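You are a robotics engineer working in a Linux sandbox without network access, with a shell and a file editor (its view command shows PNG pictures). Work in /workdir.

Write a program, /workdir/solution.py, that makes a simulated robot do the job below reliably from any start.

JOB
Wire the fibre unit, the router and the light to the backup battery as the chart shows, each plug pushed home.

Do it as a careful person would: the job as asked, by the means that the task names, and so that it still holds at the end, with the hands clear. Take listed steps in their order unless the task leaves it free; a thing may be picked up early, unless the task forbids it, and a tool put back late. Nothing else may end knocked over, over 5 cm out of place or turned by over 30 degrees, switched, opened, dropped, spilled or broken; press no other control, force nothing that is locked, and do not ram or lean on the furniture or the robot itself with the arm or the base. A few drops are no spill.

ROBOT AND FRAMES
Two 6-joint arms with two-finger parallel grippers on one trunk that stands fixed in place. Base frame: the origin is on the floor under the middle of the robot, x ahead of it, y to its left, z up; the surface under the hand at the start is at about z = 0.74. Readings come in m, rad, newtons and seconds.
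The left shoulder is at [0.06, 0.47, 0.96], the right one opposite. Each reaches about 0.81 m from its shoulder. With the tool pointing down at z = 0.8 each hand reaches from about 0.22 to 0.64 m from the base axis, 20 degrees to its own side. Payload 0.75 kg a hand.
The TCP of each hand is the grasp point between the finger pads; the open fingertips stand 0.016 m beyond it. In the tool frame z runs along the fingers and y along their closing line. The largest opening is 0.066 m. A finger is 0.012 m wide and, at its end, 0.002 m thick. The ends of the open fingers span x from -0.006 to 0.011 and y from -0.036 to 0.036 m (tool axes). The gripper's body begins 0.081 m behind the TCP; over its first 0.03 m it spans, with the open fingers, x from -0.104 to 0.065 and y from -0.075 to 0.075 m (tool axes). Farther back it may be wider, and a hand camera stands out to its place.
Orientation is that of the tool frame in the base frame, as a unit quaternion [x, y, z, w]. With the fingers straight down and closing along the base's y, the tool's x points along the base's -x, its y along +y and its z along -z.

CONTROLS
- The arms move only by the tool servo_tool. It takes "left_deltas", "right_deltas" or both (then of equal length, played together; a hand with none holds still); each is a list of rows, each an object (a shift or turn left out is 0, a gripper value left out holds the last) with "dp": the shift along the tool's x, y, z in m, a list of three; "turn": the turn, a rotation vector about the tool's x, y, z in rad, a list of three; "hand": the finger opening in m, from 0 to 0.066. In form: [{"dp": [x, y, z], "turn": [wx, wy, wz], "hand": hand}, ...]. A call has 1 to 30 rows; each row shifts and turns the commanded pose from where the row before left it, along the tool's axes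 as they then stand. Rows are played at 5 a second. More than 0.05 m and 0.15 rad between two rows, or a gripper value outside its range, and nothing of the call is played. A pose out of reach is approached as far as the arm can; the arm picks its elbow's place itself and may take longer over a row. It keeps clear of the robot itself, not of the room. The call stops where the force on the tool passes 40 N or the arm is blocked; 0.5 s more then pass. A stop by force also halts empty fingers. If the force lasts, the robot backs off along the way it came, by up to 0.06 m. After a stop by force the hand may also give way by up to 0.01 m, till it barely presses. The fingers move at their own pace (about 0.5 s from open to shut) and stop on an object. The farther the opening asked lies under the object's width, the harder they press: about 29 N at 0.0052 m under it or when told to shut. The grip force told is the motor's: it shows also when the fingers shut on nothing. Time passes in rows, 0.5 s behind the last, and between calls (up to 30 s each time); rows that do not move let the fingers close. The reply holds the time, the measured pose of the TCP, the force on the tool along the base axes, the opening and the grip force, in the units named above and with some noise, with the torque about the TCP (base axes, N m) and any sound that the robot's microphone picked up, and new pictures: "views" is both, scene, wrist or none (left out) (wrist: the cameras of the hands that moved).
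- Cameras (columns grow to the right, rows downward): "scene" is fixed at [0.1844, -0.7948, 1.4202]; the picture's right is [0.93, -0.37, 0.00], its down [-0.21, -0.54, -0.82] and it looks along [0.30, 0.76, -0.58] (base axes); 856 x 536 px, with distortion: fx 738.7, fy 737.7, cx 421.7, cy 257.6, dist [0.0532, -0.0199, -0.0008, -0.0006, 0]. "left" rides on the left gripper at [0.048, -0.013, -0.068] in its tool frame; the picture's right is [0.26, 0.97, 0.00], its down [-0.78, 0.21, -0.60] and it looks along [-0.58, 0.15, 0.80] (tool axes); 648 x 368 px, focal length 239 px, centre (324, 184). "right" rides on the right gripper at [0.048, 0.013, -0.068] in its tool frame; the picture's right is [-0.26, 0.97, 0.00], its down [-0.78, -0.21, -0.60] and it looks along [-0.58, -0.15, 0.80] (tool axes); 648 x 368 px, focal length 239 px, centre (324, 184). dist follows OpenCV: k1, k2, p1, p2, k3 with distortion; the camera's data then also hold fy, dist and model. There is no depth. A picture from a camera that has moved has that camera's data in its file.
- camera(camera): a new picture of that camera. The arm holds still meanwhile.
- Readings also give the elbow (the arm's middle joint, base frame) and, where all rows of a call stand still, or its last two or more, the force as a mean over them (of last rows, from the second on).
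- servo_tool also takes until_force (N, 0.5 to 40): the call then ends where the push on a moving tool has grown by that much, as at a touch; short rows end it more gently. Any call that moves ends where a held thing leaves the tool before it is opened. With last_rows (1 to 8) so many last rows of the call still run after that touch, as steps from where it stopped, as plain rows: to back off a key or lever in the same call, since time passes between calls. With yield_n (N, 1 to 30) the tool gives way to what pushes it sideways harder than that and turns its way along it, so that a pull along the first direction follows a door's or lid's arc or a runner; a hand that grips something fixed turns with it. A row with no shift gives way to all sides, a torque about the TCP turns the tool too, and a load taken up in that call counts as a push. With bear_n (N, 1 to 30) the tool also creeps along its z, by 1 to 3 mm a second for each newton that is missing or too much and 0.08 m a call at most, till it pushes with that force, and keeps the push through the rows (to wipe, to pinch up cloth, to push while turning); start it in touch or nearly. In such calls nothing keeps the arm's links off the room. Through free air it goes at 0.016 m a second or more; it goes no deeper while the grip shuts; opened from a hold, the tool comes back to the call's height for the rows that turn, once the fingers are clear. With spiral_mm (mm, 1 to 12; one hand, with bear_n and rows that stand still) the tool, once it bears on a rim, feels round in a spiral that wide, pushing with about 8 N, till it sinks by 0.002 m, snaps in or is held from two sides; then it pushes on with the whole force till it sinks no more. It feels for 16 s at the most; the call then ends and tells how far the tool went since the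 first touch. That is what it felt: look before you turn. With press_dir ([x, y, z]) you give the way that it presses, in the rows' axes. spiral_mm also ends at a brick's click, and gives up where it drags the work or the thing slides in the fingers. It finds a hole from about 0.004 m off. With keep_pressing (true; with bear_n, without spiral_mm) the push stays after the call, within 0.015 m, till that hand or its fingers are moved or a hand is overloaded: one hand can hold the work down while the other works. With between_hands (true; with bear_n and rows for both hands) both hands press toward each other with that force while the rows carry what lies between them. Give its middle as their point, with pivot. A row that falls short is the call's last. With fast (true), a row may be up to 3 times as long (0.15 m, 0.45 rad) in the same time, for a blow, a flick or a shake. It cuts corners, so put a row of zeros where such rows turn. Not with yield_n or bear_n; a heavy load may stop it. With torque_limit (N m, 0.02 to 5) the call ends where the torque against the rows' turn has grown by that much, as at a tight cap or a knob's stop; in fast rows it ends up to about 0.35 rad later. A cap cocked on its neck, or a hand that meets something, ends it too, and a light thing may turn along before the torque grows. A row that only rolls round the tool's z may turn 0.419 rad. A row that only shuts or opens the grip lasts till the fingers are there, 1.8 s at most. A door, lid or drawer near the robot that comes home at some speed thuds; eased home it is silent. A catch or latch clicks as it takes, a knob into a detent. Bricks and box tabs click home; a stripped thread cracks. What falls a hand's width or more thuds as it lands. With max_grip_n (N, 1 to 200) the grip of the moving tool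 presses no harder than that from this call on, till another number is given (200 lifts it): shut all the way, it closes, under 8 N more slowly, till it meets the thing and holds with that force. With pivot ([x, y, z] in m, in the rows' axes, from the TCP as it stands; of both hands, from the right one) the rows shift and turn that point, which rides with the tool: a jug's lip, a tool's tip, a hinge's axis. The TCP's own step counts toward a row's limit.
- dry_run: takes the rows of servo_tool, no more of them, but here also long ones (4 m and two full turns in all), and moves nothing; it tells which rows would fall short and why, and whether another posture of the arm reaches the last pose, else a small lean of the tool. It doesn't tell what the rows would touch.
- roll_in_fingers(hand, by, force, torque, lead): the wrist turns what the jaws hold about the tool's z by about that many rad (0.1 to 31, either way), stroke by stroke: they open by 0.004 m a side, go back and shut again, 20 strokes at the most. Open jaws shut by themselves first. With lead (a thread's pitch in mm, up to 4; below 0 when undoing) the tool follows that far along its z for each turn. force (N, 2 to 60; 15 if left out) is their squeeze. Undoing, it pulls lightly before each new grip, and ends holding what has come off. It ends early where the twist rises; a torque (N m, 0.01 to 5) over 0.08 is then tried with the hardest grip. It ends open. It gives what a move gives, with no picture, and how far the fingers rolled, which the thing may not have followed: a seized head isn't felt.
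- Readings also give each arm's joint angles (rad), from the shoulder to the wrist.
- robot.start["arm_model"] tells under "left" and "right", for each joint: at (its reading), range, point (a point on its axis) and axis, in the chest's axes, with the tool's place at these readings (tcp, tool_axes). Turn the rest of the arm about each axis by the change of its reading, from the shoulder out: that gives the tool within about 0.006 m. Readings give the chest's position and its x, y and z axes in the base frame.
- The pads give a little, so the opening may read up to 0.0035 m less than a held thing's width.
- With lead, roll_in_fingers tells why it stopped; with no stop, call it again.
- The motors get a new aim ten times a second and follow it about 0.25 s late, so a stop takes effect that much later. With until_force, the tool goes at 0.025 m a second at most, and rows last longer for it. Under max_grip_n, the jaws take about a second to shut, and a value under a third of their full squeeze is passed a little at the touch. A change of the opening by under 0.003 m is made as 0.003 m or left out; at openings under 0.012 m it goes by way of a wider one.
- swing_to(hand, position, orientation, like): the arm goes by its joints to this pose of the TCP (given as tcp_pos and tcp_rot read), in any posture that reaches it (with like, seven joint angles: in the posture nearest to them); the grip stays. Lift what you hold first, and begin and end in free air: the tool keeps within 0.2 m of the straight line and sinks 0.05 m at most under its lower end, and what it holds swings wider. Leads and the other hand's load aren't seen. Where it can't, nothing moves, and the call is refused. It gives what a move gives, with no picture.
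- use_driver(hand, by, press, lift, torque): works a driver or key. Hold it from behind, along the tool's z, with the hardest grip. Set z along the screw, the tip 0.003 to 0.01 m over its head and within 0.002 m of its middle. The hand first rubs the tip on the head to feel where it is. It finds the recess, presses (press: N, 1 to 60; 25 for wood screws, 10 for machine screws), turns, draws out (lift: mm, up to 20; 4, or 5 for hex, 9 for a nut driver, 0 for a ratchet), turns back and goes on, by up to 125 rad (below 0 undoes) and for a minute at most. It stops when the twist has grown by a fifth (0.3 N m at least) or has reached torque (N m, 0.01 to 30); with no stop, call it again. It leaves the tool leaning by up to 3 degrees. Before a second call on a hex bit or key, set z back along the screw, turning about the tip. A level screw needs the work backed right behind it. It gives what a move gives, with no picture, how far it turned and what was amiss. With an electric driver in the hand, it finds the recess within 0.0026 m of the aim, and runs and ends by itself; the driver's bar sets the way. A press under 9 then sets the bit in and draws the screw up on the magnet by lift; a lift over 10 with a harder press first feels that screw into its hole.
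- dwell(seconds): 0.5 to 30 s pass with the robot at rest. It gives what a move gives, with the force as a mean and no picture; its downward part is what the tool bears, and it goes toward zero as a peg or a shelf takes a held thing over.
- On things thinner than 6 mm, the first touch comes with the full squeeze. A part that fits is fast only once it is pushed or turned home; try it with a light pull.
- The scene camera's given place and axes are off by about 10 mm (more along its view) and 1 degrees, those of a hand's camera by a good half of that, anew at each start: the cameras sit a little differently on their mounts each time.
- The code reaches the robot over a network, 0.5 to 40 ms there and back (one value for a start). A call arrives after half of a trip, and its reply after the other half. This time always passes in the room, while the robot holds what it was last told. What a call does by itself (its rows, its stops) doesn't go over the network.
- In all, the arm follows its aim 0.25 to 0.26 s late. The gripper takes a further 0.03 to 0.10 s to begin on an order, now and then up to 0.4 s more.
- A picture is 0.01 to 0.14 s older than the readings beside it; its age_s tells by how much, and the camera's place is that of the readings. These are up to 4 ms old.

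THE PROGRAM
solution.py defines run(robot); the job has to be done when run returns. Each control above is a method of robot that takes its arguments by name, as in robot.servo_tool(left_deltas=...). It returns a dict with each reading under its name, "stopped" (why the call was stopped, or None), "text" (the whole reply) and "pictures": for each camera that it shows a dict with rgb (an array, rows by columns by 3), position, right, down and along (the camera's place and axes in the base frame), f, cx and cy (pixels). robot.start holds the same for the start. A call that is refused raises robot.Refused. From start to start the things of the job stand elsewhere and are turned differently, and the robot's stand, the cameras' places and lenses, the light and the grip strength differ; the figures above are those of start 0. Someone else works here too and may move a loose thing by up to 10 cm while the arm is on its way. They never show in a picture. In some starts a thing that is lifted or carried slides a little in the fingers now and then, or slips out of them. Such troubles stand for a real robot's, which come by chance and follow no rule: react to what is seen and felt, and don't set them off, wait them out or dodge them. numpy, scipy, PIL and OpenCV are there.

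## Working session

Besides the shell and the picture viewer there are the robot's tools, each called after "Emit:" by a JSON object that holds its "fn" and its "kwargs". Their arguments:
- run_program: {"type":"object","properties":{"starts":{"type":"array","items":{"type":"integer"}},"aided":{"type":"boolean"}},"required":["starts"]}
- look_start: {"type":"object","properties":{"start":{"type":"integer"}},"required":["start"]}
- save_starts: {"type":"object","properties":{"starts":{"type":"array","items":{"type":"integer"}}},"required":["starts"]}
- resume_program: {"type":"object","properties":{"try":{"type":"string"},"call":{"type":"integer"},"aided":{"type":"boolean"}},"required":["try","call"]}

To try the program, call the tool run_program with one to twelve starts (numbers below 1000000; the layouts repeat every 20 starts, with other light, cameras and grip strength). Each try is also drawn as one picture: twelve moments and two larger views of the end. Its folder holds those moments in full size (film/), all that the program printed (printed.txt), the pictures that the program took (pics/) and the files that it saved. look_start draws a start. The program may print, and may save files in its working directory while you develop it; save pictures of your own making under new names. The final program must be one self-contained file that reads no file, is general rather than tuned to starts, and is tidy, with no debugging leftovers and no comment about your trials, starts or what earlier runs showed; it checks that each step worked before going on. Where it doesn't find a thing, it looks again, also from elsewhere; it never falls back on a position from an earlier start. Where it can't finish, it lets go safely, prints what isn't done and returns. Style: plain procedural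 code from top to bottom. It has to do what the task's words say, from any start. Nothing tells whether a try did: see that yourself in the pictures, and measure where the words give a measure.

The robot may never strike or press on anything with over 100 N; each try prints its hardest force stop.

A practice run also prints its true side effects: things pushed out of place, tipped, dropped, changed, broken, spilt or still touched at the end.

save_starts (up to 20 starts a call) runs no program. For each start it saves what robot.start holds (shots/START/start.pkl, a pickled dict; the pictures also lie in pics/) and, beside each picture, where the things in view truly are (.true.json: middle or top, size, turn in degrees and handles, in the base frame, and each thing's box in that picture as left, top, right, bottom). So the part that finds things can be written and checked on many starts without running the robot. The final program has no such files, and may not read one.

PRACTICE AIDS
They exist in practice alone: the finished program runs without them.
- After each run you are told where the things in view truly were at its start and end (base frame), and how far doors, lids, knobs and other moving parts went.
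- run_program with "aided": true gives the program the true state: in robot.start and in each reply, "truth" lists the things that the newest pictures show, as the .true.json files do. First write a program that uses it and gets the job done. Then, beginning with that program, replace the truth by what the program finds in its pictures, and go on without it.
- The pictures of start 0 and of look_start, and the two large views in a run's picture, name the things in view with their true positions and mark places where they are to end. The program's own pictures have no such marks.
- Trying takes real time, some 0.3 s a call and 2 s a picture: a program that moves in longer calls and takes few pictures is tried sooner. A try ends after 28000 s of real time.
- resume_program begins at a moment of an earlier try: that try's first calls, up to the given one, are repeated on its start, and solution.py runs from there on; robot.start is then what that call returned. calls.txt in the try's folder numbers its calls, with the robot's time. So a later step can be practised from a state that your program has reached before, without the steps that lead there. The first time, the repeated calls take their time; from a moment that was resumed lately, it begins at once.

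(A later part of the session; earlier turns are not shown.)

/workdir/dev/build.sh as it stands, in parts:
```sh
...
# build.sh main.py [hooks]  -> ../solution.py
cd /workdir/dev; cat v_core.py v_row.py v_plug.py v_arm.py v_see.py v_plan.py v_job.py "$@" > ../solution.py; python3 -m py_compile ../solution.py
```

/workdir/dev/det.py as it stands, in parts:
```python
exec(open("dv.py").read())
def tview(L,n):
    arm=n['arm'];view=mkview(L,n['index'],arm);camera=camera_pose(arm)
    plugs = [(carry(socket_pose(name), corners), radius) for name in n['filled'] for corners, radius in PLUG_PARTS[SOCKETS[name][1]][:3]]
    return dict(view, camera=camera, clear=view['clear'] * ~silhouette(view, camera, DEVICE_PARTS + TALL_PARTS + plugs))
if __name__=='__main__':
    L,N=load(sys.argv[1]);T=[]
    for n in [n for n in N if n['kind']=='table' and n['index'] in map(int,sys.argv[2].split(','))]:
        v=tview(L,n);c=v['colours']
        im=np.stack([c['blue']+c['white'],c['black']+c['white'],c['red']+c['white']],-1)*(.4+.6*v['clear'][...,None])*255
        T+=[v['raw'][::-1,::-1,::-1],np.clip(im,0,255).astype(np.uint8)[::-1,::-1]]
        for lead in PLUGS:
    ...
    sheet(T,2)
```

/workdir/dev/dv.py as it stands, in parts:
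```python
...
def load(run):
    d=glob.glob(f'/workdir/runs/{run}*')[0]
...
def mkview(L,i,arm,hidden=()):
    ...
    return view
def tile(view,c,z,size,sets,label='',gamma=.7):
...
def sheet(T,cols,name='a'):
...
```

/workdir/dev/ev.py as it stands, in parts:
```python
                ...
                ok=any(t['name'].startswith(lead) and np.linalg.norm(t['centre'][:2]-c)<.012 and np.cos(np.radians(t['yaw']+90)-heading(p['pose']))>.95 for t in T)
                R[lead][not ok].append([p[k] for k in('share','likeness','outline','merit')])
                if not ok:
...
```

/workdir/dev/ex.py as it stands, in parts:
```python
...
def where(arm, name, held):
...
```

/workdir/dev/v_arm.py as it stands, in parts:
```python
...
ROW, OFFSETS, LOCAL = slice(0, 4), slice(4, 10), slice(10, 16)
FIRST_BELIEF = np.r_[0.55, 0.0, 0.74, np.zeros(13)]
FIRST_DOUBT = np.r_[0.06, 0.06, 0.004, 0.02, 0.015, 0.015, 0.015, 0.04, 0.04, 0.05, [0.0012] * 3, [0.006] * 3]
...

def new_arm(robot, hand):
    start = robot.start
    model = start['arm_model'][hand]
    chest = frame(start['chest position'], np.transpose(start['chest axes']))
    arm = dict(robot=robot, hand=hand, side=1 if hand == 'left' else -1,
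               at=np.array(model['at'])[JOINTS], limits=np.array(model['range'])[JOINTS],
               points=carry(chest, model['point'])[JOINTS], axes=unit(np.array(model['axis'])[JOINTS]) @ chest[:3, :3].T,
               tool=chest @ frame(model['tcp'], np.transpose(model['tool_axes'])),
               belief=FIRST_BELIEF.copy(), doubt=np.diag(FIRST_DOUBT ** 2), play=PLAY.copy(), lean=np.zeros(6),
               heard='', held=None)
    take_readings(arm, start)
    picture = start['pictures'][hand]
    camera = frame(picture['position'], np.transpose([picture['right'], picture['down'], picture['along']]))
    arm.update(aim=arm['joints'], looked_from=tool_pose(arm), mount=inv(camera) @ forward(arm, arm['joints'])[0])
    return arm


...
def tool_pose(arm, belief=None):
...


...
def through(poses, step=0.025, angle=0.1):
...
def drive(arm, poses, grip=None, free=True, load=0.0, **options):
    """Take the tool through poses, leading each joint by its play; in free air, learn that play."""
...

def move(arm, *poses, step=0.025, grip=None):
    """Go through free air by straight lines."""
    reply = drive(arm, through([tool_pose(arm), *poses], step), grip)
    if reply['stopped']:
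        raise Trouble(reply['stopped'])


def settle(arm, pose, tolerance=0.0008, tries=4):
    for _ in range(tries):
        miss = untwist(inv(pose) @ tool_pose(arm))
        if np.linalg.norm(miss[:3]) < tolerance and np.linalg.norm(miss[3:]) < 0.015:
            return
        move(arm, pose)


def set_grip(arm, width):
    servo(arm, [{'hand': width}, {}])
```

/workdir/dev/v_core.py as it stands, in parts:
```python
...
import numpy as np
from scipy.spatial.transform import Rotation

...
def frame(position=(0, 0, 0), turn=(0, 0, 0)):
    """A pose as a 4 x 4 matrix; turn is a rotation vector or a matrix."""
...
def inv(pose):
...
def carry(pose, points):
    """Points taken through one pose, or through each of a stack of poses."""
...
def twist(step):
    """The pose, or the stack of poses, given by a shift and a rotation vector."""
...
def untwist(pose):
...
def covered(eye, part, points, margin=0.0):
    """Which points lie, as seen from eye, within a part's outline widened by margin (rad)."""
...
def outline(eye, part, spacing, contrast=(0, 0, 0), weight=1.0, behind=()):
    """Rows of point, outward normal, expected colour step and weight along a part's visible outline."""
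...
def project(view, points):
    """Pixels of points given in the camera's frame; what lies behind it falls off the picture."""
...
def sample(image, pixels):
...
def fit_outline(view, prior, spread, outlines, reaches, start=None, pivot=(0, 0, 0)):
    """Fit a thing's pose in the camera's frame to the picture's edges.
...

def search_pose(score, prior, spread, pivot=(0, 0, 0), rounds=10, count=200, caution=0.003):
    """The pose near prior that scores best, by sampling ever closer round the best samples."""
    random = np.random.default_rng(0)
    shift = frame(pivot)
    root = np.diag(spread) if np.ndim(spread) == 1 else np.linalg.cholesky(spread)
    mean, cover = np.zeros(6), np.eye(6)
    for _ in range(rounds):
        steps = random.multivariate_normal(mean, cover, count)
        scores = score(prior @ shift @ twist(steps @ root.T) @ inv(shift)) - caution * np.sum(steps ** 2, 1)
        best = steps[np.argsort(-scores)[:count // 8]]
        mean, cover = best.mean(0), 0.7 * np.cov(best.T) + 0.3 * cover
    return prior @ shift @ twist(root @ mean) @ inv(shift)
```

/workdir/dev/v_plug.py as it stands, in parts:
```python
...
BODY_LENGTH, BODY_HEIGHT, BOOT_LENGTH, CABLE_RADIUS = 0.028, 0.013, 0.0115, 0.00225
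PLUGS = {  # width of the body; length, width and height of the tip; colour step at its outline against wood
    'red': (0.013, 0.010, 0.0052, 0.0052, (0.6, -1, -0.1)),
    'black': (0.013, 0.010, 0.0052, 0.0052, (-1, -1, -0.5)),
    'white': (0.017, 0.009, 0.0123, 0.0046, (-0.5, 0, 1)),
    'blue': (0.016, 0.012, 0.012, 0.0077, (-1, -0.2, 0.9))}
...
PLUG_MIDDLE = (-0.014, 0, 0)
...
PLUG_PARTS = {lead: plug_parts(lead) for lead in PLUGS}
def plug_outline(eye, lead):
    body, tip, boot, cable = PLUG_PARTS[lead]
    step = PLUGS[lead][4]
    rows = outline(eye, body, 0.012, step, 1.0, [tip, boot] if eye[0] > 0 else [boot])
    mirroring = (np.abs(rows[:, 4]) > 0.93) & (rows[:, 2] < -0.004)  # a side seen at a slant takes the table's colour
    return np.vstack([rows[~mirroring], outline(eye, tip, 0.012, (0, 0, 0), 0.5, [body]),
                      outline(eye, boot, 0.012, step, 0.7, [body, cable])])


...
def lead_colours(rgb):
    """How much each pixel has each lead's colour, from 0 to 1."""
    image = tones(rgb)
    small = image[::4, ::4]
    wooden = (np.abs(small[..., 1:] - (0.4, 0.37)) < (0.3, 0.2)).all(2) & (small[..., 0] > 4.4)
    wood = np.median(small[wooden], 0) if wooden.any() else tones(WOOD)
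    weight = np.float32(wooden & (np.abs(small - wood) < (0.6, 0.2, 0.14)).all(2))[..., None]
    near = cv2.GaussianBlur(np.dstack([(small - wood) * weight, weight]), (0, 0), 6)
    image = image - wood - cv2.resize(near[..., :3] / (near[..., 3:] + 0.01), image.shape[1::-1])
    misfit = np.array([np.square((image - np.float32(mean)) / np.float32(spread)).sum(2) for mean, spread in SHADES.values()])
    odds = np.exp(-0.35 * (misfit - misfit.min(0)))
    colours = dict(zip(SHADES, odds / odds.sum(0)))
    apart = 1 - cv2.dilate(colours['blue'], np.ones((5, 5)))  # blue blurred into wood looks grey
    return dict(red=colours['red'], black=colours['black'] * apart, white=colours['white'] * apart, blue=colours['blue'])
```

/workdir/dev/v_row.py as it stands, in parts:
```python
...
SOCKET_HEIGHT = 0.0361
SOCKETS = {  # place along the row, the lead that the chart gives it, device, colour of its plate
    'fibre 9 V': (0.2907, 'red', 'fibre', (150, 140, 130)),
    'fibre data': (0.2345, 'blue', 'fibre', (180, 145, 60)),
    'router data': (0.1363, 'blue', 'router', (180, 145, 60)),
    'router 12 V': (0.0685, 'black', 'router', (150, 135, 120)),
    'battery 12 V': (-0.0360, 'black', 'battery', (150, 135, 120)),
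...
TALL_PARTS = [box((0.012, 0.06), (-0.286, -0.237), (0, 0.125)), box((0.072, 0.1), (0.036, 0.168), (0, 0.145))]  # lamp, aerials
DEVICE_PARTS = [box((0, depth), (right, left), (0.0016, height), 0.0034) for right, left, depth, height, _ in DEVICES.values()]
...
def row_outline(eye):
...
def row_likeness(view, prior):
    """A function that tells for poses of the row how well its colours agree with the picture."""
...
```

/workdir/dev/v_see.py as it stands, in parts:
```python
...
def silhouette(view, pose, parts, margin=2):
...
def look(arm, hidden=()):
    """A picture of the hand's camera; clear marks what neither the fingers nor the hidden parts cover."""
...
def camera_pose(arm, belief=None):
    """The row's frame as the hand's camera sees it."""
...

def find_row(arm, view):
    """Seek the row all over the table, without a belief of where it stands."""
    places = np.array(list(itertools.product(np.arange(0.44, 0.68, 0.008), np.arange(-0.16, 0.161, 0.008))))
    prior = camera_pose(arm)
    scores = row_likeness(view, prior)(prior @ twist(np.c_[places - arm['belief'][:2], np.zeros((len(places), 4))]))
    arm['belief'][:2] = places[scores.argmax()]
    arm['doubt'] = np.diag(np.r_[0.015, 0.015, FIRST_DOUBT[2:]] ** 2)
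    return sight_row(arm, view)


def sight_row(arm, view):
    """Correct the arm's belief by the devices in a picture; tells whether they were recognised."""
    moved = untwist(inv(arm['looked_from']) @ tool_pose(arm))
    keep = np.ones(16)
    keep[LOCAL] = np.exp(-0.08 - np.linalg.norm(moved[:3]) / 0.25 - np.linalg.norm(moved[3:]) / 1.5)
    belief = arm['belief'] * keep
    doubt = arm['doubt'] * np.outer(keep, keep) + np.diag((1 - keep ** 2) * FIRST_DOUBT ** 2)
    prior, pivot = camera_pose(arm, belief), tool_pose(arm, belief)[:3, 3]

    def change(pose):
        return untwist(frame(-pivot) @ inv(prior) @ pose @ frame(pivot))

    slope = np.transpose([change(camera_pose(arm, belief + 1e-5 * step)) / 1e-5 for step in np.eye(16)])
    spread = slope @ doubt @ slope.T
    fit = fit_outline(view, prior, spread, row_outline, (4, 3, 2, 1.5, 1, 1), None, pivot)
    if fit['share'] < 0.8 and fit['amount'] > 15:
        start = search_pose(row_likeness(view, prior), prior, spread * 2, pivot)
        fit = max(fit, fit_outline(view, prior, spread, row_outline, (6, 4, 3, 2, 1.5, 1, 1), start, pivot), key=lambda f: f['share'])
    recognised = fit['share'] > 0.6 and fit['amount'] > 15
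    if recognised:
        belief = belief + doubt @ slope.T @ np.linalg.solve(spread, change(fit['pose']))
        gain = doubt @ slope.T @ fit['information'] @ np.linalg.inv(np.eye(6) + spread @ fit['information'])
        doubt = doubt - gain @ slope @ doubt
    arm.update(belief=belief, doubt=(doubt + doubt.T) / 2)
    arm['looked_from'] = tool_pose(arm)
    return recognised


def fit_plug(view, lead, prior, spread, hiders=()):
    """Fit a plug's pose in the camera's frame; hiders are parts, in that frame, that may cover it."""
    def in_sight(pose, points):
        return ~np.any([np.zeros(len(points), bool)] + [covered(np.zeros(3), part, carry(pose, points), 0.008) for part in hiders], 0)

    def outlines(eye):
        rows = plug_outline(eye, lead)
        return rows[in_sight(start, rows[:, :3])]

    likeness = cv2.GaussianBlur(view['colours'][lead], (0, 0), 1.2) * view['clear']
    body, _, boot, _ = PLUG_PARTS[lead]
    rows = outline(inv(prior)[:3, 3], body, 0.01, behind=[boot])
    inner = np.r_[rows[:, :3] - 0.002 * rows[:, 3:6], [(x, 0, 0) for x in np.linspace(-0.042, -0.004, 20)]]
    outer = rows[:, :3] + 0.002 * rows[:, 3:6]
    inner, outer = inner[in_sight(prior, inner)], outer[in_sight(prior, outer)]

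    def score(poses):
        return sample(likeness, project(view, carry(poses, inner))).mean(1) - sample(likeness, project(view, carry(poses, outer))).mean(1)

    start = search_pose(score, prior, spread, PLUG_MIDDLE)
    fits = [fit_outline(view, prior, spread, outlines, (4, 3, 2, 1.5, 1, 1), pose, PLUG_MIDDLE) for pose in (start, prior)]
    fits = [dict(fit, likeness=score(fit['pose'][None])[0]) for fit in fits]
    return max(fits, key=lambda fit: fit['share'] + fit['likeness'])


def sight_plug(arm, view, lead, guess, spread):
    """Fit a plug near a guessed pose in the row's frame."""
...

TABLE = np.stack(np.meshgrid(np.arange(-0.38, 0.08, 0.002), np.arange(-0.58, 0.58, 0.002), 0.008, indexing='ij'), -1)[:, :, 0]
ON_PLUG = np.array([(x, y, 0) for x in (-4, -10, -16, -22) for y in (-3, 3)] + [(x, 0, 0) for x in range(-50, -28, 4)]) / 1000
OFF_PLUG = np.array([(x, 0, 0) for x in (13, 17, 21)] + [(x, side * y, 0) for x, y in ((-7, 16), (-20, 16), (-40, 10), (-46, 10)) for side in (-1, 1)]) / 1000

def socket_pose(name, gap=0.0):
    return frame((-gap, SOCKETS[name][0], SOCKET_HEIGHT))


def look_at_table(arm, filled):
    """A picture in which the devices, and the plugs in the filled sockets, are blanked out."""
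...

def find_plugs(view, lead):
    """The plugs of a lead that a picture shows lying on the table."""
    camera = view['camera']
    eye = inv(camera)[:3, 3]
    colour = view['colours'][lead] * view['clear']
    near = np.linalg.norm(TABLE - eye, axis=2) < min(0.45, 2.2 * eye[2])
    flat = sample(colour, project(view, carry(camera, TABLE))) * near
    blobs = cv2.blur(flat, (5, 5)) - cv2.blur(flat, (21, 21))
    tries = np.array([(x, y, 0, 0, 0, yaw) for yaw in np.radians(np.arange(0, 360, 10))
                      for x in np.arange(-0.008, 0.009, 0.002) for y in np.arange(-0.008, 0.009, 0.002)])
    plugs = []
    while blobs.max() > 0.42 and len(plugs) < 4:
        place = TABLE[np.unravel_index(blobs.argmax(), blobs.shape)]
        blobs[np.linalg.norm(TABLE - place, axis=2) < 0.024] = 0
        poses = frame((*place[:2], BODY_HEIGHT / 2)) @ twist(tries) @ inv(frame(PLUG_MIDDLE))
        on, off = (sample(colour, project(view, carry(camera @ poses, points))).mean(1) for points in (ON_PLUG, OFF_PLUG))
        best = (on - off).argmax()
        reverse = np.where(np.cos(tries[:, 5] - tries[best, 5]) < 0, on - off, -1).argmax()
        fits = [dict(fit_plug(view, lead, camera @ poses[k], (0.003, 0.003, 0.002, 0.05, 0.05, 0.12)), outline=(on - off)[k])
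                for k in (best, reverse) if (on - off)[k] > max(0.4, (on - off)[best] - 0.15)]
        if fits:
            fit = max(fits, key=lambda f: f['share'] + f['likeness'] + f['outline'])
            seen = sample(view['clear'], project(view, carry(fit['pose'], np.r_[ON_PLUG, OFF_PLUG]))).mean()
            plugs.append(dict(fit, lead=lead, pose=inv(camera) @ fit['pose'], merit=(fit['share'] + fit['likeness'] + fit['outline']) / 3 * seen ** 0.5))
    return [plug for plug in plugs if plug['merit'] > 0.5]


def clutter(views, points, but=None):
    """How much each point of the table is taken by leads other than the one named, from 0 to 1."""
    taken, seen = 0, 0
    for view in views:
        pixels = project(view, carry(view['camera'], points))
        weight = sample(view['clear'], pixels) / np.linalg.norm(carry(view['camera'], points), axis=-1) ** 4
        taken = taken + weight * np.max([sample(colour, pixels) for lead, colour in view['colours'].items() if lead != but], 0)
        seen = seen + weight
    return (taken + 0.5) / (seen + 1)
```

View /workdir/tmp/a.png

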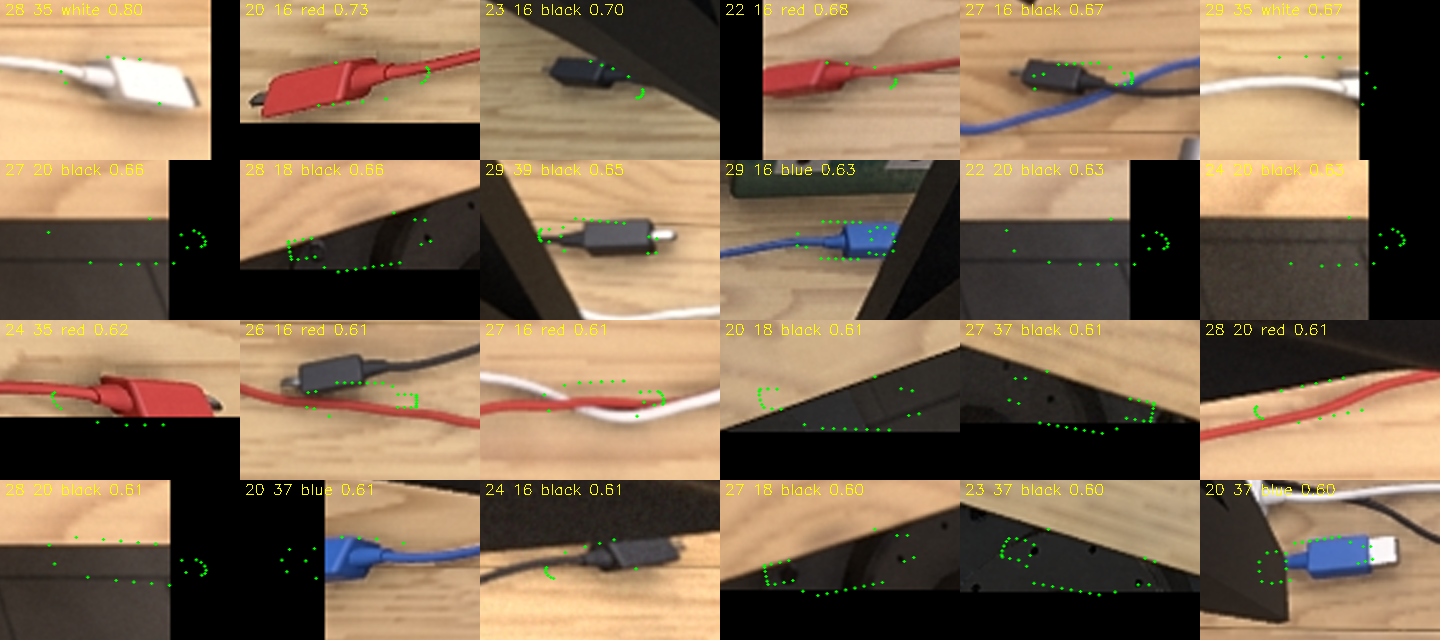

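```bash
cd /workdir/dev; python3 - <<'E'
s=open('v_see.py').read()
i=s.index('def find_plugs');j=s.index('def clutter')
s=s[:i]+'''def overlap(view, lead, pose):
    """How well a plug's shape at a pose in the camera's frame agrees with its colour; what is hidden counts against it."""
    body, tip, boot, cable = PLUG_PARTS[lead]
    eye = inv(pose)[:3, 3]
    pixels = project(view, carry(pose, PATCH))
    seen = sample(view['clear'], pixels)
    colour = sample(view['colours'][lead], pixels) * seen
    millimetre = 0.001 / np.linalg.norm(eye)
    shape = covered(eye, body, PATCH) | covered(eye, boot, PATCH)
    around = np.any([covered(eye, part, PATCH, 6 * millimetre) for part in (body, tip, boot)], 0) & (PATCH[:, 0] > -0.04)
    around &= ~np.any([covered(eye, part, PATCH, millimetre) for part in (body, tip, boot, cable)], 0)
    return colour[shape].sum() / (shape.sum() + (colour + 0.4 * (1 - seen))[around].sum() + 1)


def find_plugs(view, lead):
    """The plugs of a lead that a picture shows lying on the table."""
    camera = view['camera']
    eye = inv(camera)[:3, 3]
    colour = view['colours'][lead] * view['clear']
    near = np.linalg.norm(TABLE - eye, axis=2) < min(0.45, 2.2 * eye[2])
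    flat = sample(colour, project(view, carry(camera, TABLE))) * near
    blobs = cv2.blur(flat, (6, 6)) - cv2.blur(flat, (21, 21))
    tries = np.array([(x, y, 0, 0, 0, yaw) for yaw in np.radians(np.arange(0, 360, 10))
                      for x in np.arange(-0.008, 0.009, 0.002) for y in np.arange(-0.008, 0.009, 0.002)])
    plugs = []
    while blobs.max() > 0.5 and len(plugs) < 4:
        place = TABLE[np.unravel_index(blobs.argmax(), blobs.shape)]
        blobs[np.linalg.norm(TABLE - place, axis=2) < 0.03] = 0
        poses = camera @ frame((*place[:2], BODY_HEIGHT / 2)) @ twist(tries) @ inv(frame(PLUG_MIDDLE))
        on, off = (sample(colour, project(view, carry(poses, points))).mean(1) for points in (ON_PLUG, OFF_PLUG))
        match = on - off
        best = match.argmax()
        reverse = np.where(np.cos(tries[:, 5] - tries[best, 5]) < 0, match, -1).argmax()
        fits = [dict(fit_plug(view, lead, poses[k], (0.003, 0.003, 0.002, 0.05, 0.05, 0.12)), outline=match[k])
                for k in (best, reverse) if match[k] > match[best] - 0.15 and overlap(view, lead, poses[k]) > 0.4]
        for fit in fits:
            fit.update(lead=lead, overlap=overlap(view, lead, fit['pose']), pose=inv(camera) @ fit['pose'])
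            fit['merit'] = fit['overlap'] * np.sqrt(fit['share'] * max(fit['outline'], 0))
        plugs += sorted(fits, key=lambda fit: -fit['merit'])[:1]
    return [plug for plug in plugs if plug['merit'] > 0.3]


'''+s[j:]
s=s.replace("np.arange(-0.38, 0.08, 0.002)","np.arange(-0.3, 0.08, 0.002)")
s=s.replace("ON_PLUG = ","PATCH = np.array([(x, y, 0) for x in range(-52, 30) for y in range(-26, 27)]) / 1000\nON_PLUG = ",1)
open('v_see.py','w').write(s)
E
sed -i "s/('share','likeness','outline','merit')/('share','overlap','outline','merit')/" ev.py
python3 ev.py 010_start2{0,2,3,4,5,6,7,8,9}
```

```text
red 57 true pct 2/15/50 [[0.47, 0.6, 0.77, 0.43], [0.68, 0.75, 0.88, 0.58], [0.94, 0.92, 0.98, 0.88]]
   false 3 [[0.72, 0.75, 0.89, 0.59], [0.77, 0.69, 0.86, 0.56], [0.48, 0.5, 0.88, 0.33]]
black 32 true pct 2/15/50 [[0.7, 0.55, 0.77, 0.45], [0.91, 0.72, 0.85, 0.64], [0.95, 0.79, 0.89, 0.73]]
   false 21 [[0.81, 0.69, 0.61, 0.48], [0.88, 0.53, 0.71, 0.42], [0.8, 0.54, 0.71, 0.41], [0.78, 0.52, 0.71, 0.39]]
white 42 true pct 2/15/50 [[0.55, 0.66, 0.88, 0.44], [0.73, 0.75, 0.96, 0.63], [0.88, 0.86, 0.98, 0.79]]
   false 1 [[1.0, 0.69, 0.77, 0.6]]
blue 45 true pct 2/15/50 [[0.8, 0.67, 0.83, 0.64], [0.93, 0.84, 0.91, 0.79], [0.98, 0.88, 1.0, 0.86]]
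   false 1 [[0.6, 0.57, 0.7, 0.37]]
s/view 0.6223011960585912
```

View /workdir/tmp/a.png

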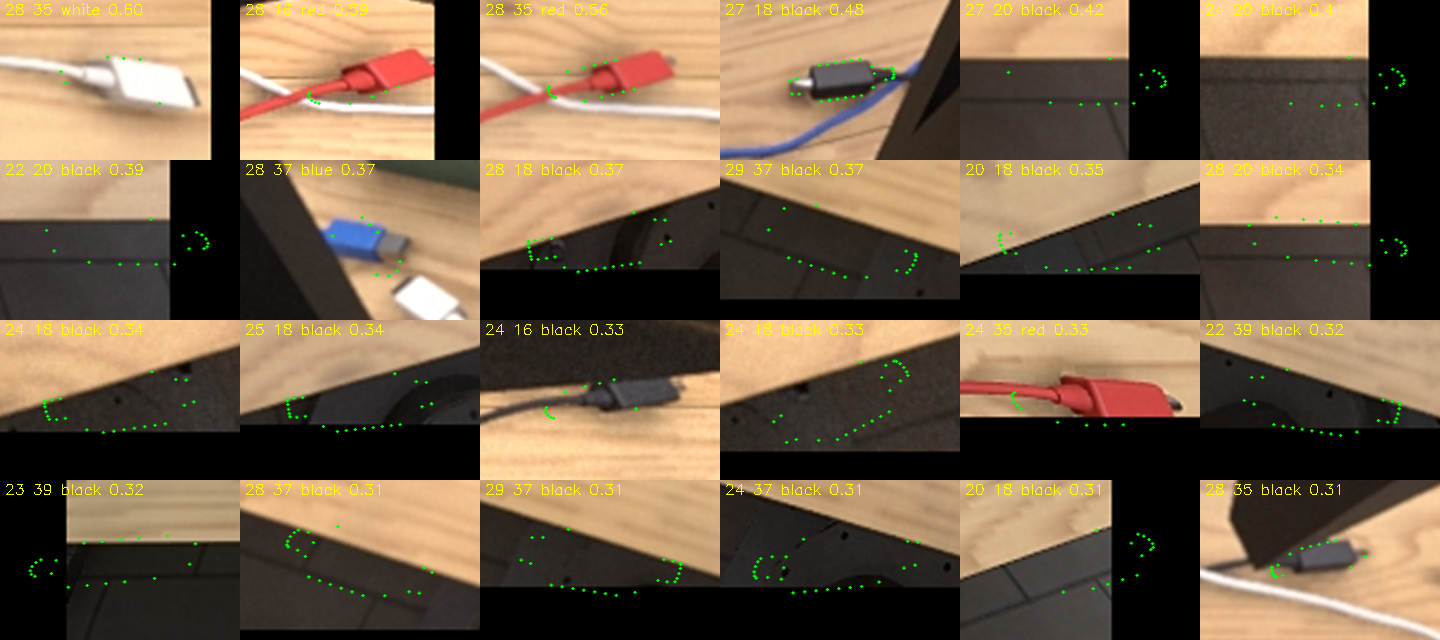

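```bash
cd /workdir/dev; cat > inset.py <<'E'
exec(open("dv.py").read())
L,N=load('009')
po=plug_outline
for ins in (0,.0001,.0002):
    def plug_outline(eye,lead):
        r=po(eye,lead);r[:,:3]-=ins*r[:,3:6];return r
    R={}
    for n in N:
        if n['kind']=='plug':
            v=mkview(L,n['index'],n['arm']);f=sight_plug(n['arm'],v,n['lead'],n['pose'],n['spread']);p=f['pose'][:3,3]*1e3
            R.setdefault(('home' if p[2]>20 else 'table',n['lead']),[]).append((round(p[0],1),round(p[2]-36.1,1)) if p[2]>20 else round(p[2],1))
    print(ins,{k:np.array(v).tolist() for k,v in sorted(R.items())})
E
python3 inset.py
cat > rowchk.py <<'E'
exec(open("dv.py").read())
for run in sys.argv[1:]:
    L,N=load(run);out=[]
    looks=[n for n in N if n['kind']=='look']
    for n in looks:
        arm=n['arm']
        if arm['doubt'][0,0]>.003:continue
        v=mkview(L,n['index'],arm);b=camera_pose(arm);ok=sight_row(arm,v)
        f=fit_outline(v,camera_pose(arm),[1e-5]*6,row_outline,(1,))
        out.append(f"{n['index']}:{f['share']:.2f}/{f['amount']:.0f}/{np.linalg.norm(inv(b)[:3,3]-inv(camera_pose(arm))[:3,3])*1e3:.1f}{'' if ok else '!'}")
    print(run,*out)
E
python3 rowchk.py 010_start2{0,2,3,4,7,8,9}
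```

```text
0 {('home', 'black'): [[1.5, -2.2], [0.8, -1.4]], ('home', 'blue'): [[1.1, -0.9], [1.3, -1.3]], ('home', 'red'): [[0.1, -1.1], [0.9, -1.0]], ('home', 'white'): [[0.4, -0.3]], ('table', 'black'): [2.3, 2.6, 3.6, 4.1], ('table', 'blue'): [3.6, 4.0, 3.8, 4.2, 3.8, 3.3], ('table', 'red'): [3.2, 3.4, 4.1, 4.3], ('table', 'white'): [3.7, 3.8, 4.2, 4.3]}
0.0001 {('home', 'black'): [[1.2, -1.7], [0.6, -0.9]], ('home', 'blue'): [[0.8, -0.5], [1.0, -0.8]], ('home', 'red'): [[-0.3, -0.7], [0.5, -0.5]], ('home', 'white'): [[-0.1, 0.2]], ('table', 'black'): [3.4, 3.5, 4.7, 5.0], ('table', 'blue'): [4.3, 4.5, 4.6, 4.7, 4.4, 3.7], ('table', 'red'): [4.0, 4.0, 4.9, 4.9], ('table', 'white'): [4.5, 4.3, 5.0, 4.9]}
0.0002 {('home', 'black'): [[0.8, -1.1], [0.5, -0.5]], ('home', 'blue'): [[0.5, -0.1], [0.8, -0.5]], ('home', 'red'): [[-0.1, -0.7], [0.3, -0.2]], ('home', 'white'): [[-0.6, 0.7]], ('table', 'black'): [4.5, 4.4, 5.8, 5.9], ('table', 'blue'): [4.9, 5.0, 5.3, 5.2, 5.0, 4.4], ('table', 'red'): [5.0, 4.7, 5.7, 5.5], ('table', 'white'): [5.4, 5.0, 5.7, 5.5]}
010_start20 10:0.71/71/5.4 12:0.77/76/5.5 14:0.63/109/4.5 16:0.89/78/3.7 18:0.90/90/3.5 20:0.92/52/1.8 29:0.54/116/75.0 31:0.98/66/1.9 33:0.97/68/1.3 35:0.96/121/1.0 37:0.96/77/0.3 39:0.97/77/0.7 41:0.99/23/0.3
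010_start22 10:0.97/82/3.0 12:0.97/82/1.0 14:0.97/117/1.2 16:0.95/86/0.9 18:0.97/77/0.4 20:0.96/36/0.3 29:0.52/111/90.3 31:0.96/69/5.2 33:0.98/79/1.0 35:0.96/121/1.0 37:0.94/67/1.2 39:0.98/77/1.1 41:0.92/25/0.9
010_start23 10:0.98/76/3.0 12:0.97/74/0.9 14:0.98/123/0.9 16:0.95/75/0.9 18:0.97/82/0.7 20:0.98/40/1.0 29:0.97/64/2.1 31:0.96/69/2.6 33:0.96/116/0.6 35:0.95/69/0.7 37:0.97/78/0.4 39:0.99/23/0.4
010_start24 10:0.98/66/1.6 12:0.97/76/1.2 14:0.95/110/0.8 16:0.96/73/0.5 18:0.97/77/0.2 20:0.97/36/0.8 29:0.97/74/2.0 31:0.97/76/1.2 33:0.97/120/1.5 35:0.95/67/0.9 37:0.98/77/0.4 39:0.98/29/0.4
010_start27 10:0.96/92/1.8 12:0.97/79/1.5 14:0.96/117/1.5 16:0.97/75/1.1 18:0.98/78/0.3 20:0.99/36/0.1 29:0.98/56/0.7 31:0.97/69/1.6 33:0.96/112/0.6 35:0.94/59/0.5 37:0.97/77/0.6 39:0.99/23/0.1
010_start28 10:0.98/64/3.3 12:0.94/76/1.2 14:0.98/118/0.9 16:0.94/69/0.9 18:0.98/66/0.4 20:0.98/36/0.4 29:0.96/73/1.5 31:0.96/79/0.9 33:0.91/115/0.9 35:0.94/74/1.4 37:0.96/80/0.6 39:0.98/35/0.3
010_start29 10:0.98/68/1.3 12:0.95/71/1.1 14:0.98/114/1.0 16:0.96/73/0.8 18:0.97/81/1.2 20:0.98/38/0.6 29:0.97/73/1.5 31:0.98/62/0.7 33:0.94/127/0.5 35:0.95/80/0.7 37:0.97/79/0.3 39:0.97/23/0.3
```

```bash
cd /workdir/dev; python3 - <<'E'
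s=open('v_plug.py').read()
s=s.replace("""    return np.vstack([rows[~mirroring], outline(eye, tip, 0.012, (0, 0, 0), 0.5, [body]),
                      outline(eye, boot, 0.012, step, 0.7, [body, cable])])
""","""    rows = np.vstack([rows[~mirroring], outline(eye, tip, 0.012, (0, 0, 0), 0.5, [body]),
                      outline(eye, boot, 0.012, step, 0.7, [body, cable])])
    rows[:, :3] -= 0.0002 * rows[:, 3:6]  # rounded edges show a little inside the true outline
    return rows
""")
open('v_plug.py','w').write(s)
E
python3 rowchk.py 009 | tr ' ' '\n' | awk -F'[:/]' 'NF>2 && $3>15{print $2}' | sort -n | awk '{a[NR]=$1}END{print NR,a[1],a[int(NR*.05)],a[int(NR*.2)],a[int(NR*.5)]}'
cat > rowview.py <<'E'
exec(open("dv.py").read())
T=[]
for a in sys.argv[1:]:
    run,idx=a.split(':');L,N=load(run)
    for i in idx.split(','):
        n=[n for n in N if n['kind']=='look' and n['index']==int(i)][0];arm=n['arm']
        v=mkview(L,int(i),arm);b=camera_pose(arm)
        ok=find_row(arm,v) if arm['doubt'][0,0]>.003 else sight_row(arm,v)
        c=camera_pose(arm);f=fit_outline(v,c,[1e-5]*6,row_outline,(1,));r=row_outline(inv(c)[:3,3])[:,:3]
        T.append(tile(v,(324,184),1.3,(842,478),[(carry(c,r),(0,255,0))],f"{run} {i} {ok} {f['share']:.2f} {arm['belief'][:4].round(3)}",1))
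sheet(T,2)
E
python3 rowview.py 010_start20:8,10,27,29
```

```text
161 0.42 0.53 0.62 0.72
```

View /workdir/tmp/a.png

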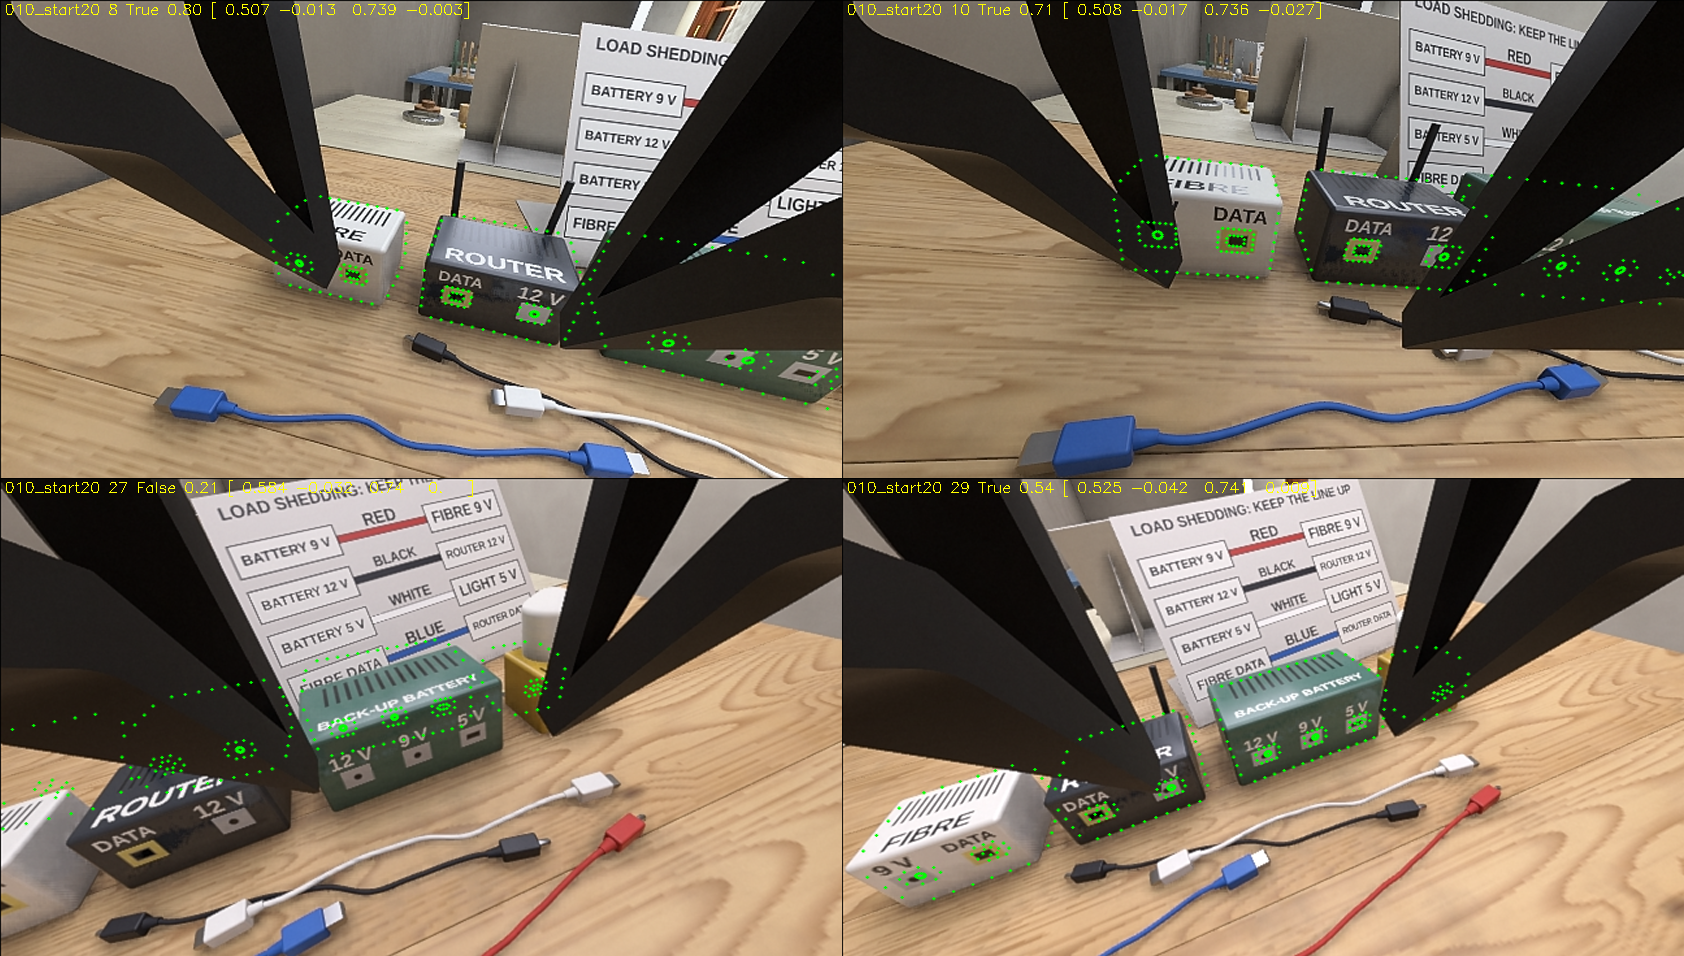

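```bash
cd /workdir/dev; python3 - <<'E'
import re
s=open('v_arm.py').read()
s=s.replace("def new_arm(robot, hand):","def new_arm(robot, hand, filled):").replace("heard='', held=None)","heard='', held=None, filled=filled)")
i=s.index("def settle");j=s.index("def set_grip")
s=s[:i]+s[j:]
s=s.replace("""def move(arm, *poses, step=0.025, grip=None):
    \"\"\"Go through free air by straight lines.\"\"\"
    reply = drive(arm, through([tool_pose(arm), *poses], step), grip)
""","""def move(arm, *poses, step=0.025, grip=None, **options):
    \"\"\"Go through free air by straight lines.\"\"\"
    reply = drive(arm, through([tool_pose(arm), *poses], step), grip, **options)
""")
open('v_arm.py','w').write(s)

s=open('v_plug.py').read()
s=s.replace("""    apart = 1 - cv2.dilate(colours['blue'], np.ones((5, 5)))  # blue blurred into wood looks grey
""","""    apart = 1 - cv2.dilate(colours['blue'], np.ones((5, 5))) * (np.abs(image[..., 0] + 0.25) < 0.33)  # blue blurred into wood is grey
""")
s=s.replace("""def plug_outline(""","""def socket_pose(name, gap=0.0, roll=0.0):
    return frame((-gap, SOCKETS[name][0], SOCKET_HEIGHT), (roll, 0, 0))


def plugged_parts(filled):
    \"\"\"The plugs in the filled sockets, in the row's frame.\"\"\"
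    return [(carry(socket_pose(name, 0, roll), corners), radius) for name, roll in filled.items() for corners, radius in PLUG_PARTS[SOCKETS[name][1]]]


def plug_outline(""")
open('v_plug.py','w').write(s)

s=open('v_see.py').read()
i=s.index("def find_row");j=s.index("def fit_plug")
s=s[:i]+'''def find_row(arm, view):
    """Seek the row all over the table, without a belief of where it stands."""
    places = np.array(list(itertools.product(np.arange(0.44, 0.68, 0.008), np.arange(-0.16, 0.161, 0.008))))
    arm['belief'] = FIRST_BELIEF.copy()
    shifts = inv(tool_pose(arm)) @ twist(np.c_[places - FIRST_BELIEF[:2], np.zeros((len(places), 4))])
    likeness = row_likeness(view, camera_pose(arm))
    scores = np.max([likeness(arm['mount'] @ frame(turn=(0, 0, roll)) @ shifts) for roll in (-0.08, 0, 0.08)], 0)
    for _ in range(4):
        place = places[scores.argmax()]
        scores[np.linalg.norm(places - place, axis=1) < 0.03] = -1
        arm.update(belief=np.r_[place, FIRST_BELIEF[2:]], doubt=np.diag(np.r_[0.015, 0.015, FIRST_DOUBT[2:]] ** 2))
        if sight_row(arm, view, 0.88):
            return True
    return False


def sight_row(arm, view, least_share=0.6):
    """Correct the arm's belief by the devices in a picture; tells whether they were recognised."""
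    moved = untwist(inv(arm['looked_from']) @ tool_pose(arm))
    keep = np.ones(16)
    keep[LOCAL] = np.exp(-0.08 - np.linalg.norm(moved[:3]) / 0.25 - np.linalg.norm(moved[3:]) / 1.5)
    belief = arm['belief'] * keep
    doubt = arm['doubt'] * np.outer(keep, keep) + np.diag((1 - keep ** 2) * FIRST_DOUBT ** 2)
    prior, pivot = camera_pose(arm, belief), tool_pose(arm, belief)[:3, 3]
    view = dict(view, clear=view['clear'] * ~silhouette(view, prior, plugged_parts(arm['filled']), 3))

    def change(pose):
        return untwist(frame(-pivot) @ inv(prior) @ pose @ frame(pivot))

    slope = np.transpose([change(camera_pose(arm, belief + 1e-5 * step)) / 1e-5 for step in np.eye(16)])
    spread = slope @ doubt @ slope.T
    fit = fit_outline(view, prior, spread, row_outline, (4, 3, 2, 1.5, 1, 1), None, pivot)
    for attempt in range(4):
        if fit['share'] > least_share / 3 + 0.62 or fit['amount'] < 15:
            break
        start = search_pose(row_likeness(view, prior), prior, spread * 2, pivot, seed=attempt) if attempt % 2 == 0 else fit['pose']
        reaches = (10, 8, 6, 4, 3, 2, 1.5, 1, 1)[2 * (attempt % 2 == 0):]
        fit = max(fit, fit_outline(view, prior, spread, row_outline, reaches, start, pivot), key=lambda f: f['share'])
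    recognised = fit['share'] > least_share and fit['amount'] > 15
    if recognised:
        belief = belief + doubt @ slope.T @ np.linalg.solve(spread, change(fit['pose']))
        gain = doubt @ slope.T @ fit['information'] @ np.linalg.inv(np.eye(6) + spread @ fit['information'])
        doubt = doubt - gain @ slope @ doubt
    arm.update(belief=belief, doubt=(doubt + doubt.T) / 2)
    arm['looked_from'] = tool_pose(arm)
    return recognised


'''+s[j:]
i=s.index("def socket_pose");j=s.index("def overlap")
s=s[:i]+'''def look_at_table(arm):
    """A picture in which the devices, and the plugs in their sockets, are blanked out."""
    view = look(arm)
    sight_row(arm, view)
    camera = camera_pose(arm)
    return dict(view, camera=camera, clear=view['clear'] * ~silhouette(view, camera, DEVICE_PARTS + TALL_PARTS + plugged_parts(arm['filled'])))


'''+s[j:]
s=s.replace("plug['merit'] > 0.3]","plug['merit'] > 0.45]")
i=s.index("def clutter")
s=s[:i]+'''def colours_at(views, points):
    """How much each point has each lead's colour in the picture that shows it best, and whether any shows it."""
    colours, nearest = np.zeros((len(PLUGS),) + points.shape[:-1]), np.full(points.shape[:-1], np.inf)
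    for view in views:
        seen_at = carry(view['camera'], points)
        pixels = project(view, seen_at)
        distance = np.where(sample(view['clear'], pixels) > 0.99, np.linalg.norm(seen_at, axis=-1), np.inf)
        colours = np.where(distance < nearest, [sample(view['colours'][lead], pixels) for lead in PLUGS], colours)
        nearest = np.minimum(nearest, distance)
    return dict(zip(PLUGS, colours)), np.isfinite(nearest)


def clutter(views, points, but):
    """How much each point is taken by leads other than the one named, from 0 to 1."""
    colours, seen = colours_at(views, points)
    return np.where(seen, np.max([colours[lead] for lead in PLUGS if lead != but], 0), 0.3)


def trace_cables(views, ends):
    """For each lead with two known ends: the line of its cable over the table, and the leads that lie across it."""
    colours, seen = colours_at(views, TABLE * (1, 1, 0.4))
    cells = np.arange(seen.size).reshape(seen.shape)
    steps = ((0, 1), (1, 0), (1, 1), (1, -1))
    first = np.tile(cells[:-1, 1:-1].ravel(), len(steps))
    second = np.concatenate([np.roll(cells, np.negative(step), (0, 1))[:-1, 1:-1].ravel() for step in steps])
    places, cables = TABLE.reshape(-1, 3)[:, :2], {}
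    for lead, pair in ends.items():
        toll = np.where(seen, 1 + 25 * (1 - np.max(list(colours.values()), 0)) + 6 * (1 - colours[lead]), 8).ravel()
        lengths = np.linalg.norm(places[first] - places[second], axis=1) * (toll[first] + toll[second])
        start, end = (np.linalg.norm(places - point[:2], axis=1).argmin() for point in pair)
        before = dijkstra(csr_matrix((lengths, (first, second)), (seen.size, seen.size)), False, start, True)[1]
        line = [end]
        while before[line[-1]] >= 0:
            line.append(before[line[-1]])
        cables[lead] = dict(line=places[line], under=[other for other in PLUGS if other != lead and colours[other].ravel()[line].sum() > 1.5])
    return cables
'''
open('v_see.py','w').write(s)
s=open('v_core.py').read()
s=s.replace("from scipy.spatial.transform","from scipy.sparse import csr_matrix\nfrom scipy.sparse.csgraph import dijkstra\nfrom scipy.spatial.transform")
s=s.replace("rounds=10, count=200, caution=0.003):","rounds=10, count=200, seed=0):").replace("random = np.random.default_rng(0)\n    shift","random = np.random.default_rng(seed)\n    shift").replace("- caution * np.sum","- 0.003 * np.sum")
open('v_core.py','w').write(s)
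s=open('det.py').read()
s=s.replace("""    plugs = [(carry(socket_pose(name), corners), radius) for name in n['filled'] for corners, radius in PLUG_PARTS[SOCKETS[name][1]][:3]]
""","    plugs = plugged_parts(arm.get('filled',n.get('filled')))\n")
open('det.py','w').write(s)
E
cat > rowfind.py <<'E'
exec(open("dv.py").read())
import time
for run in sys.argv[1:]:
    L,N=load(run);out=[]
    looks=[n for n in N if n['kind']=='look']
    for hand in('left','right'):
        ls=[n for n in looks if n['arm']['hand']==hand][2:]
        if not ls:continue
        arm=ls[0]['arm'];arm['filled']={};t=time.time();ok=find_row(arm,mkview(L,ls[0]['index'],arm));o=[f'{hand} {ok} {time.time()-t:.1f}s']
        for n in ls[1:]:
            arm.update(joints=n['arm']['joints'],width=n['arm']['width']);v=mkview(L,n['index'],arm);ok=sight_row(arm,v,.85)
            f=fit_outline(v,camera_pose(arm),[1e-5]*6,row_outline,(1,));o.append(f"{f['share']:.2f}{'' if ok else '!'}")
        out+=o+[str(arm['belief'][:4].round(3))]
    print(run[-2:],*out)
E
python3 rowfind.py 010_start2{0,1,2,3,4,5,6,7,8,9}
cat > cab.py <<'E'
exec(open("det.py").read().split("if __name__")[0])
T=[];COL=dict(red=(0,0,255),black=(0,200,0),white=(255,255,255),blue=(255,100,0))
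for run in sys.argv[1:]:
    L,N=load(run);views=[tview(L,n) for n in N if n['kind']=='table'][:6]
    ends={};plugs=[]
    for lead in PLUGS:
        found=[]
        for plug in sorted((p for v in views for p in find_plugs(v,lead)),key=lambda p:-p['merit']):
            if all(np.linalg.norm(carry(plug['pose'], PLUG_MIDDLE) - carry(o['pose'], PLUG_MIDDLE)) > 0.04 for o in found):found.append(plug)
        plugs+=found[:2]
        if len(found)>1:ends[lead]=[carry(p['pose'],PLUG_MIDDLE) for p in found[:2]]
    cab=trace_cables(views,ends);c,seen=colours_at(views,TABLE*(1,1,.4))
    im=sum(c[l][...,None]*np.array(COL[l]) for l in PLUGS)*.7+40*~seen[...,None];im=np.clip(im,0,255).astype(np.uint8)
    im=cv2.resize(im[::-1,::-1],None,fx=1.5,fy=1.5)
    for l,k in cab.items():
        u=(TABLE[-1,-1,:2]-k['line'])/.002*1.5;cv2.polylines(im,[u[:,::-1].astype(np.int32)],False,(0,255,255),1)
    cv2.putText(im,run[-2:]+' '+' '.join(f"{l}<{','.join(k['under'])}" for l,k in cab.items() if k['under']),(4,14),0,.5,(0,255,255),1);T.append(im)
    print(run,[(p['lead'],round(float(p['merit']),2)) for p in plugs])
sheet(T,2)
E
python3 cab.py 010_start2{0,2,3,7,8,9}
```

```text
20 left True 0.8s 0.96 0.96 0.98 0.95 0.97 0.98 [ 0.517 -0.034  0.741  0.004] right True 0.8s 0.98 0.97 0.97 0.96 0.96 0.97 0.99 [ 0.512 -0.036  0.742  0.002]
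21 left True 0.7s 0.96 0.98 0.98 [ 0.555 -0.042  0.741 -0.006]
22 left True 0.5s 0.97 0.97 0.97 0.95 0.97 0.96 [ 0.503 -0.037  0.741 -0.003] right True 0.9s 0.98 0.95 0.99 0.96 0.94 0.98 0.95 [ 0.501 -0.028  0.744  0.014]
23 left True 0.5s 0.98 0.97 0.98 0.95 0.97 0.98 [0.509 0.017 0.74  0.   ] right True 0.8s 0.97 0.96 0.96 0.95 0.97 0.99 [ 0.506  0.01   0.741 -0.002]
24 left True 0.7s 0.98 0.97 0.95 0.96 0.97 0.97 [ 0.501 -0.041  0.74  -0.009] right True 0.8s 0.97 0.97 0.97 0.95 0.98 0.98 [ 0.509 -0.035  0.742  0.002]
25 left True 0.8s 0.97 0.94 0.96 0.95 0.97 0.98 [ 0.555  0.012  0.741 -0.003] right True 0.8s 0.98 0.95 0.94 [ 0.559  0.014  0.741 -0.   ]
26 left True 0.8s 0.94 0.95 0.95 0.97 0.96 0.97 [0.56  0.016 0.741 0.003] right True 0.8s 0.97 0.99 0.96 [0.552 0.013 0.742 0.001]
27 left True 0.5s 0.96 0.97 0.96 0.97 0.98 0.99 [ 0.511  0.01   0.741 -0.004] right True 0.8s 0.98 0.97 0.96 0.94 0.97 0.99 [ 0.514  0.011  0.742 -0.006]
28 left True 0.8s 0.98 0.94 0.98 0.94 0.98 0.98 [ 0.503  0.009  0.74  -0.008] right True 0.5s 0.96 0.96 0.91 0.94 0.96 0.98 [ 0.509  0.011  0.744 -0.003]
29 left True 0.5s 0.98 0.95 0.98 0.96 0.97 0.98 [0.512 0.015 0.742 0.002] right True 0.8s 0.97 0.98 0.94 0.95 0.97 0.97 [ 0.516  0.012  0.742 -0.002]
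010_start20 [('red', 0.9), ('red', 0.9), ('black', 0.78), ('black', 0.76), ('white', 0.89), ('white', 0.82), ('blue', 0.95), ('blue', 0.86)]
010_start22 [('red', 0.91), ('red', 0.89), ('black', 0.79), ('black', 0.78), ('white', 0.9), ('white', 0.74), ('blue', 0.9), ('blue', 0.88)]
010_start23 [('red', 0.92), ('red', 0.91), ('black', 0.81), ('black', 0.76), ('white', 0.94), ('white', 0.88), ('blue', 0.97), ('blue', 0.88)]
010_start27 [('red', 0.9), ('red', 0.9), ('black', 0.81), ('black', 0.77), ('white', 0.92), ('white', 0.91), ('blue', 0.92), ('blue', 0.85)]
010_start28 [('red', 0.89), ('red', 0.88), ('black', 0.79), ('black', 0.72), ('white', 0.87), ('white', 0.84), ('blue', 0.88), ('blue', 0.86)]
010_start29 [('red', 0.93), ('red', 0.92), ('black', 0.83), ('black', 0.77), ('white', 0.9), ('white', 0.85), ('blue', 0.89), ('blue', 0.87)]
```

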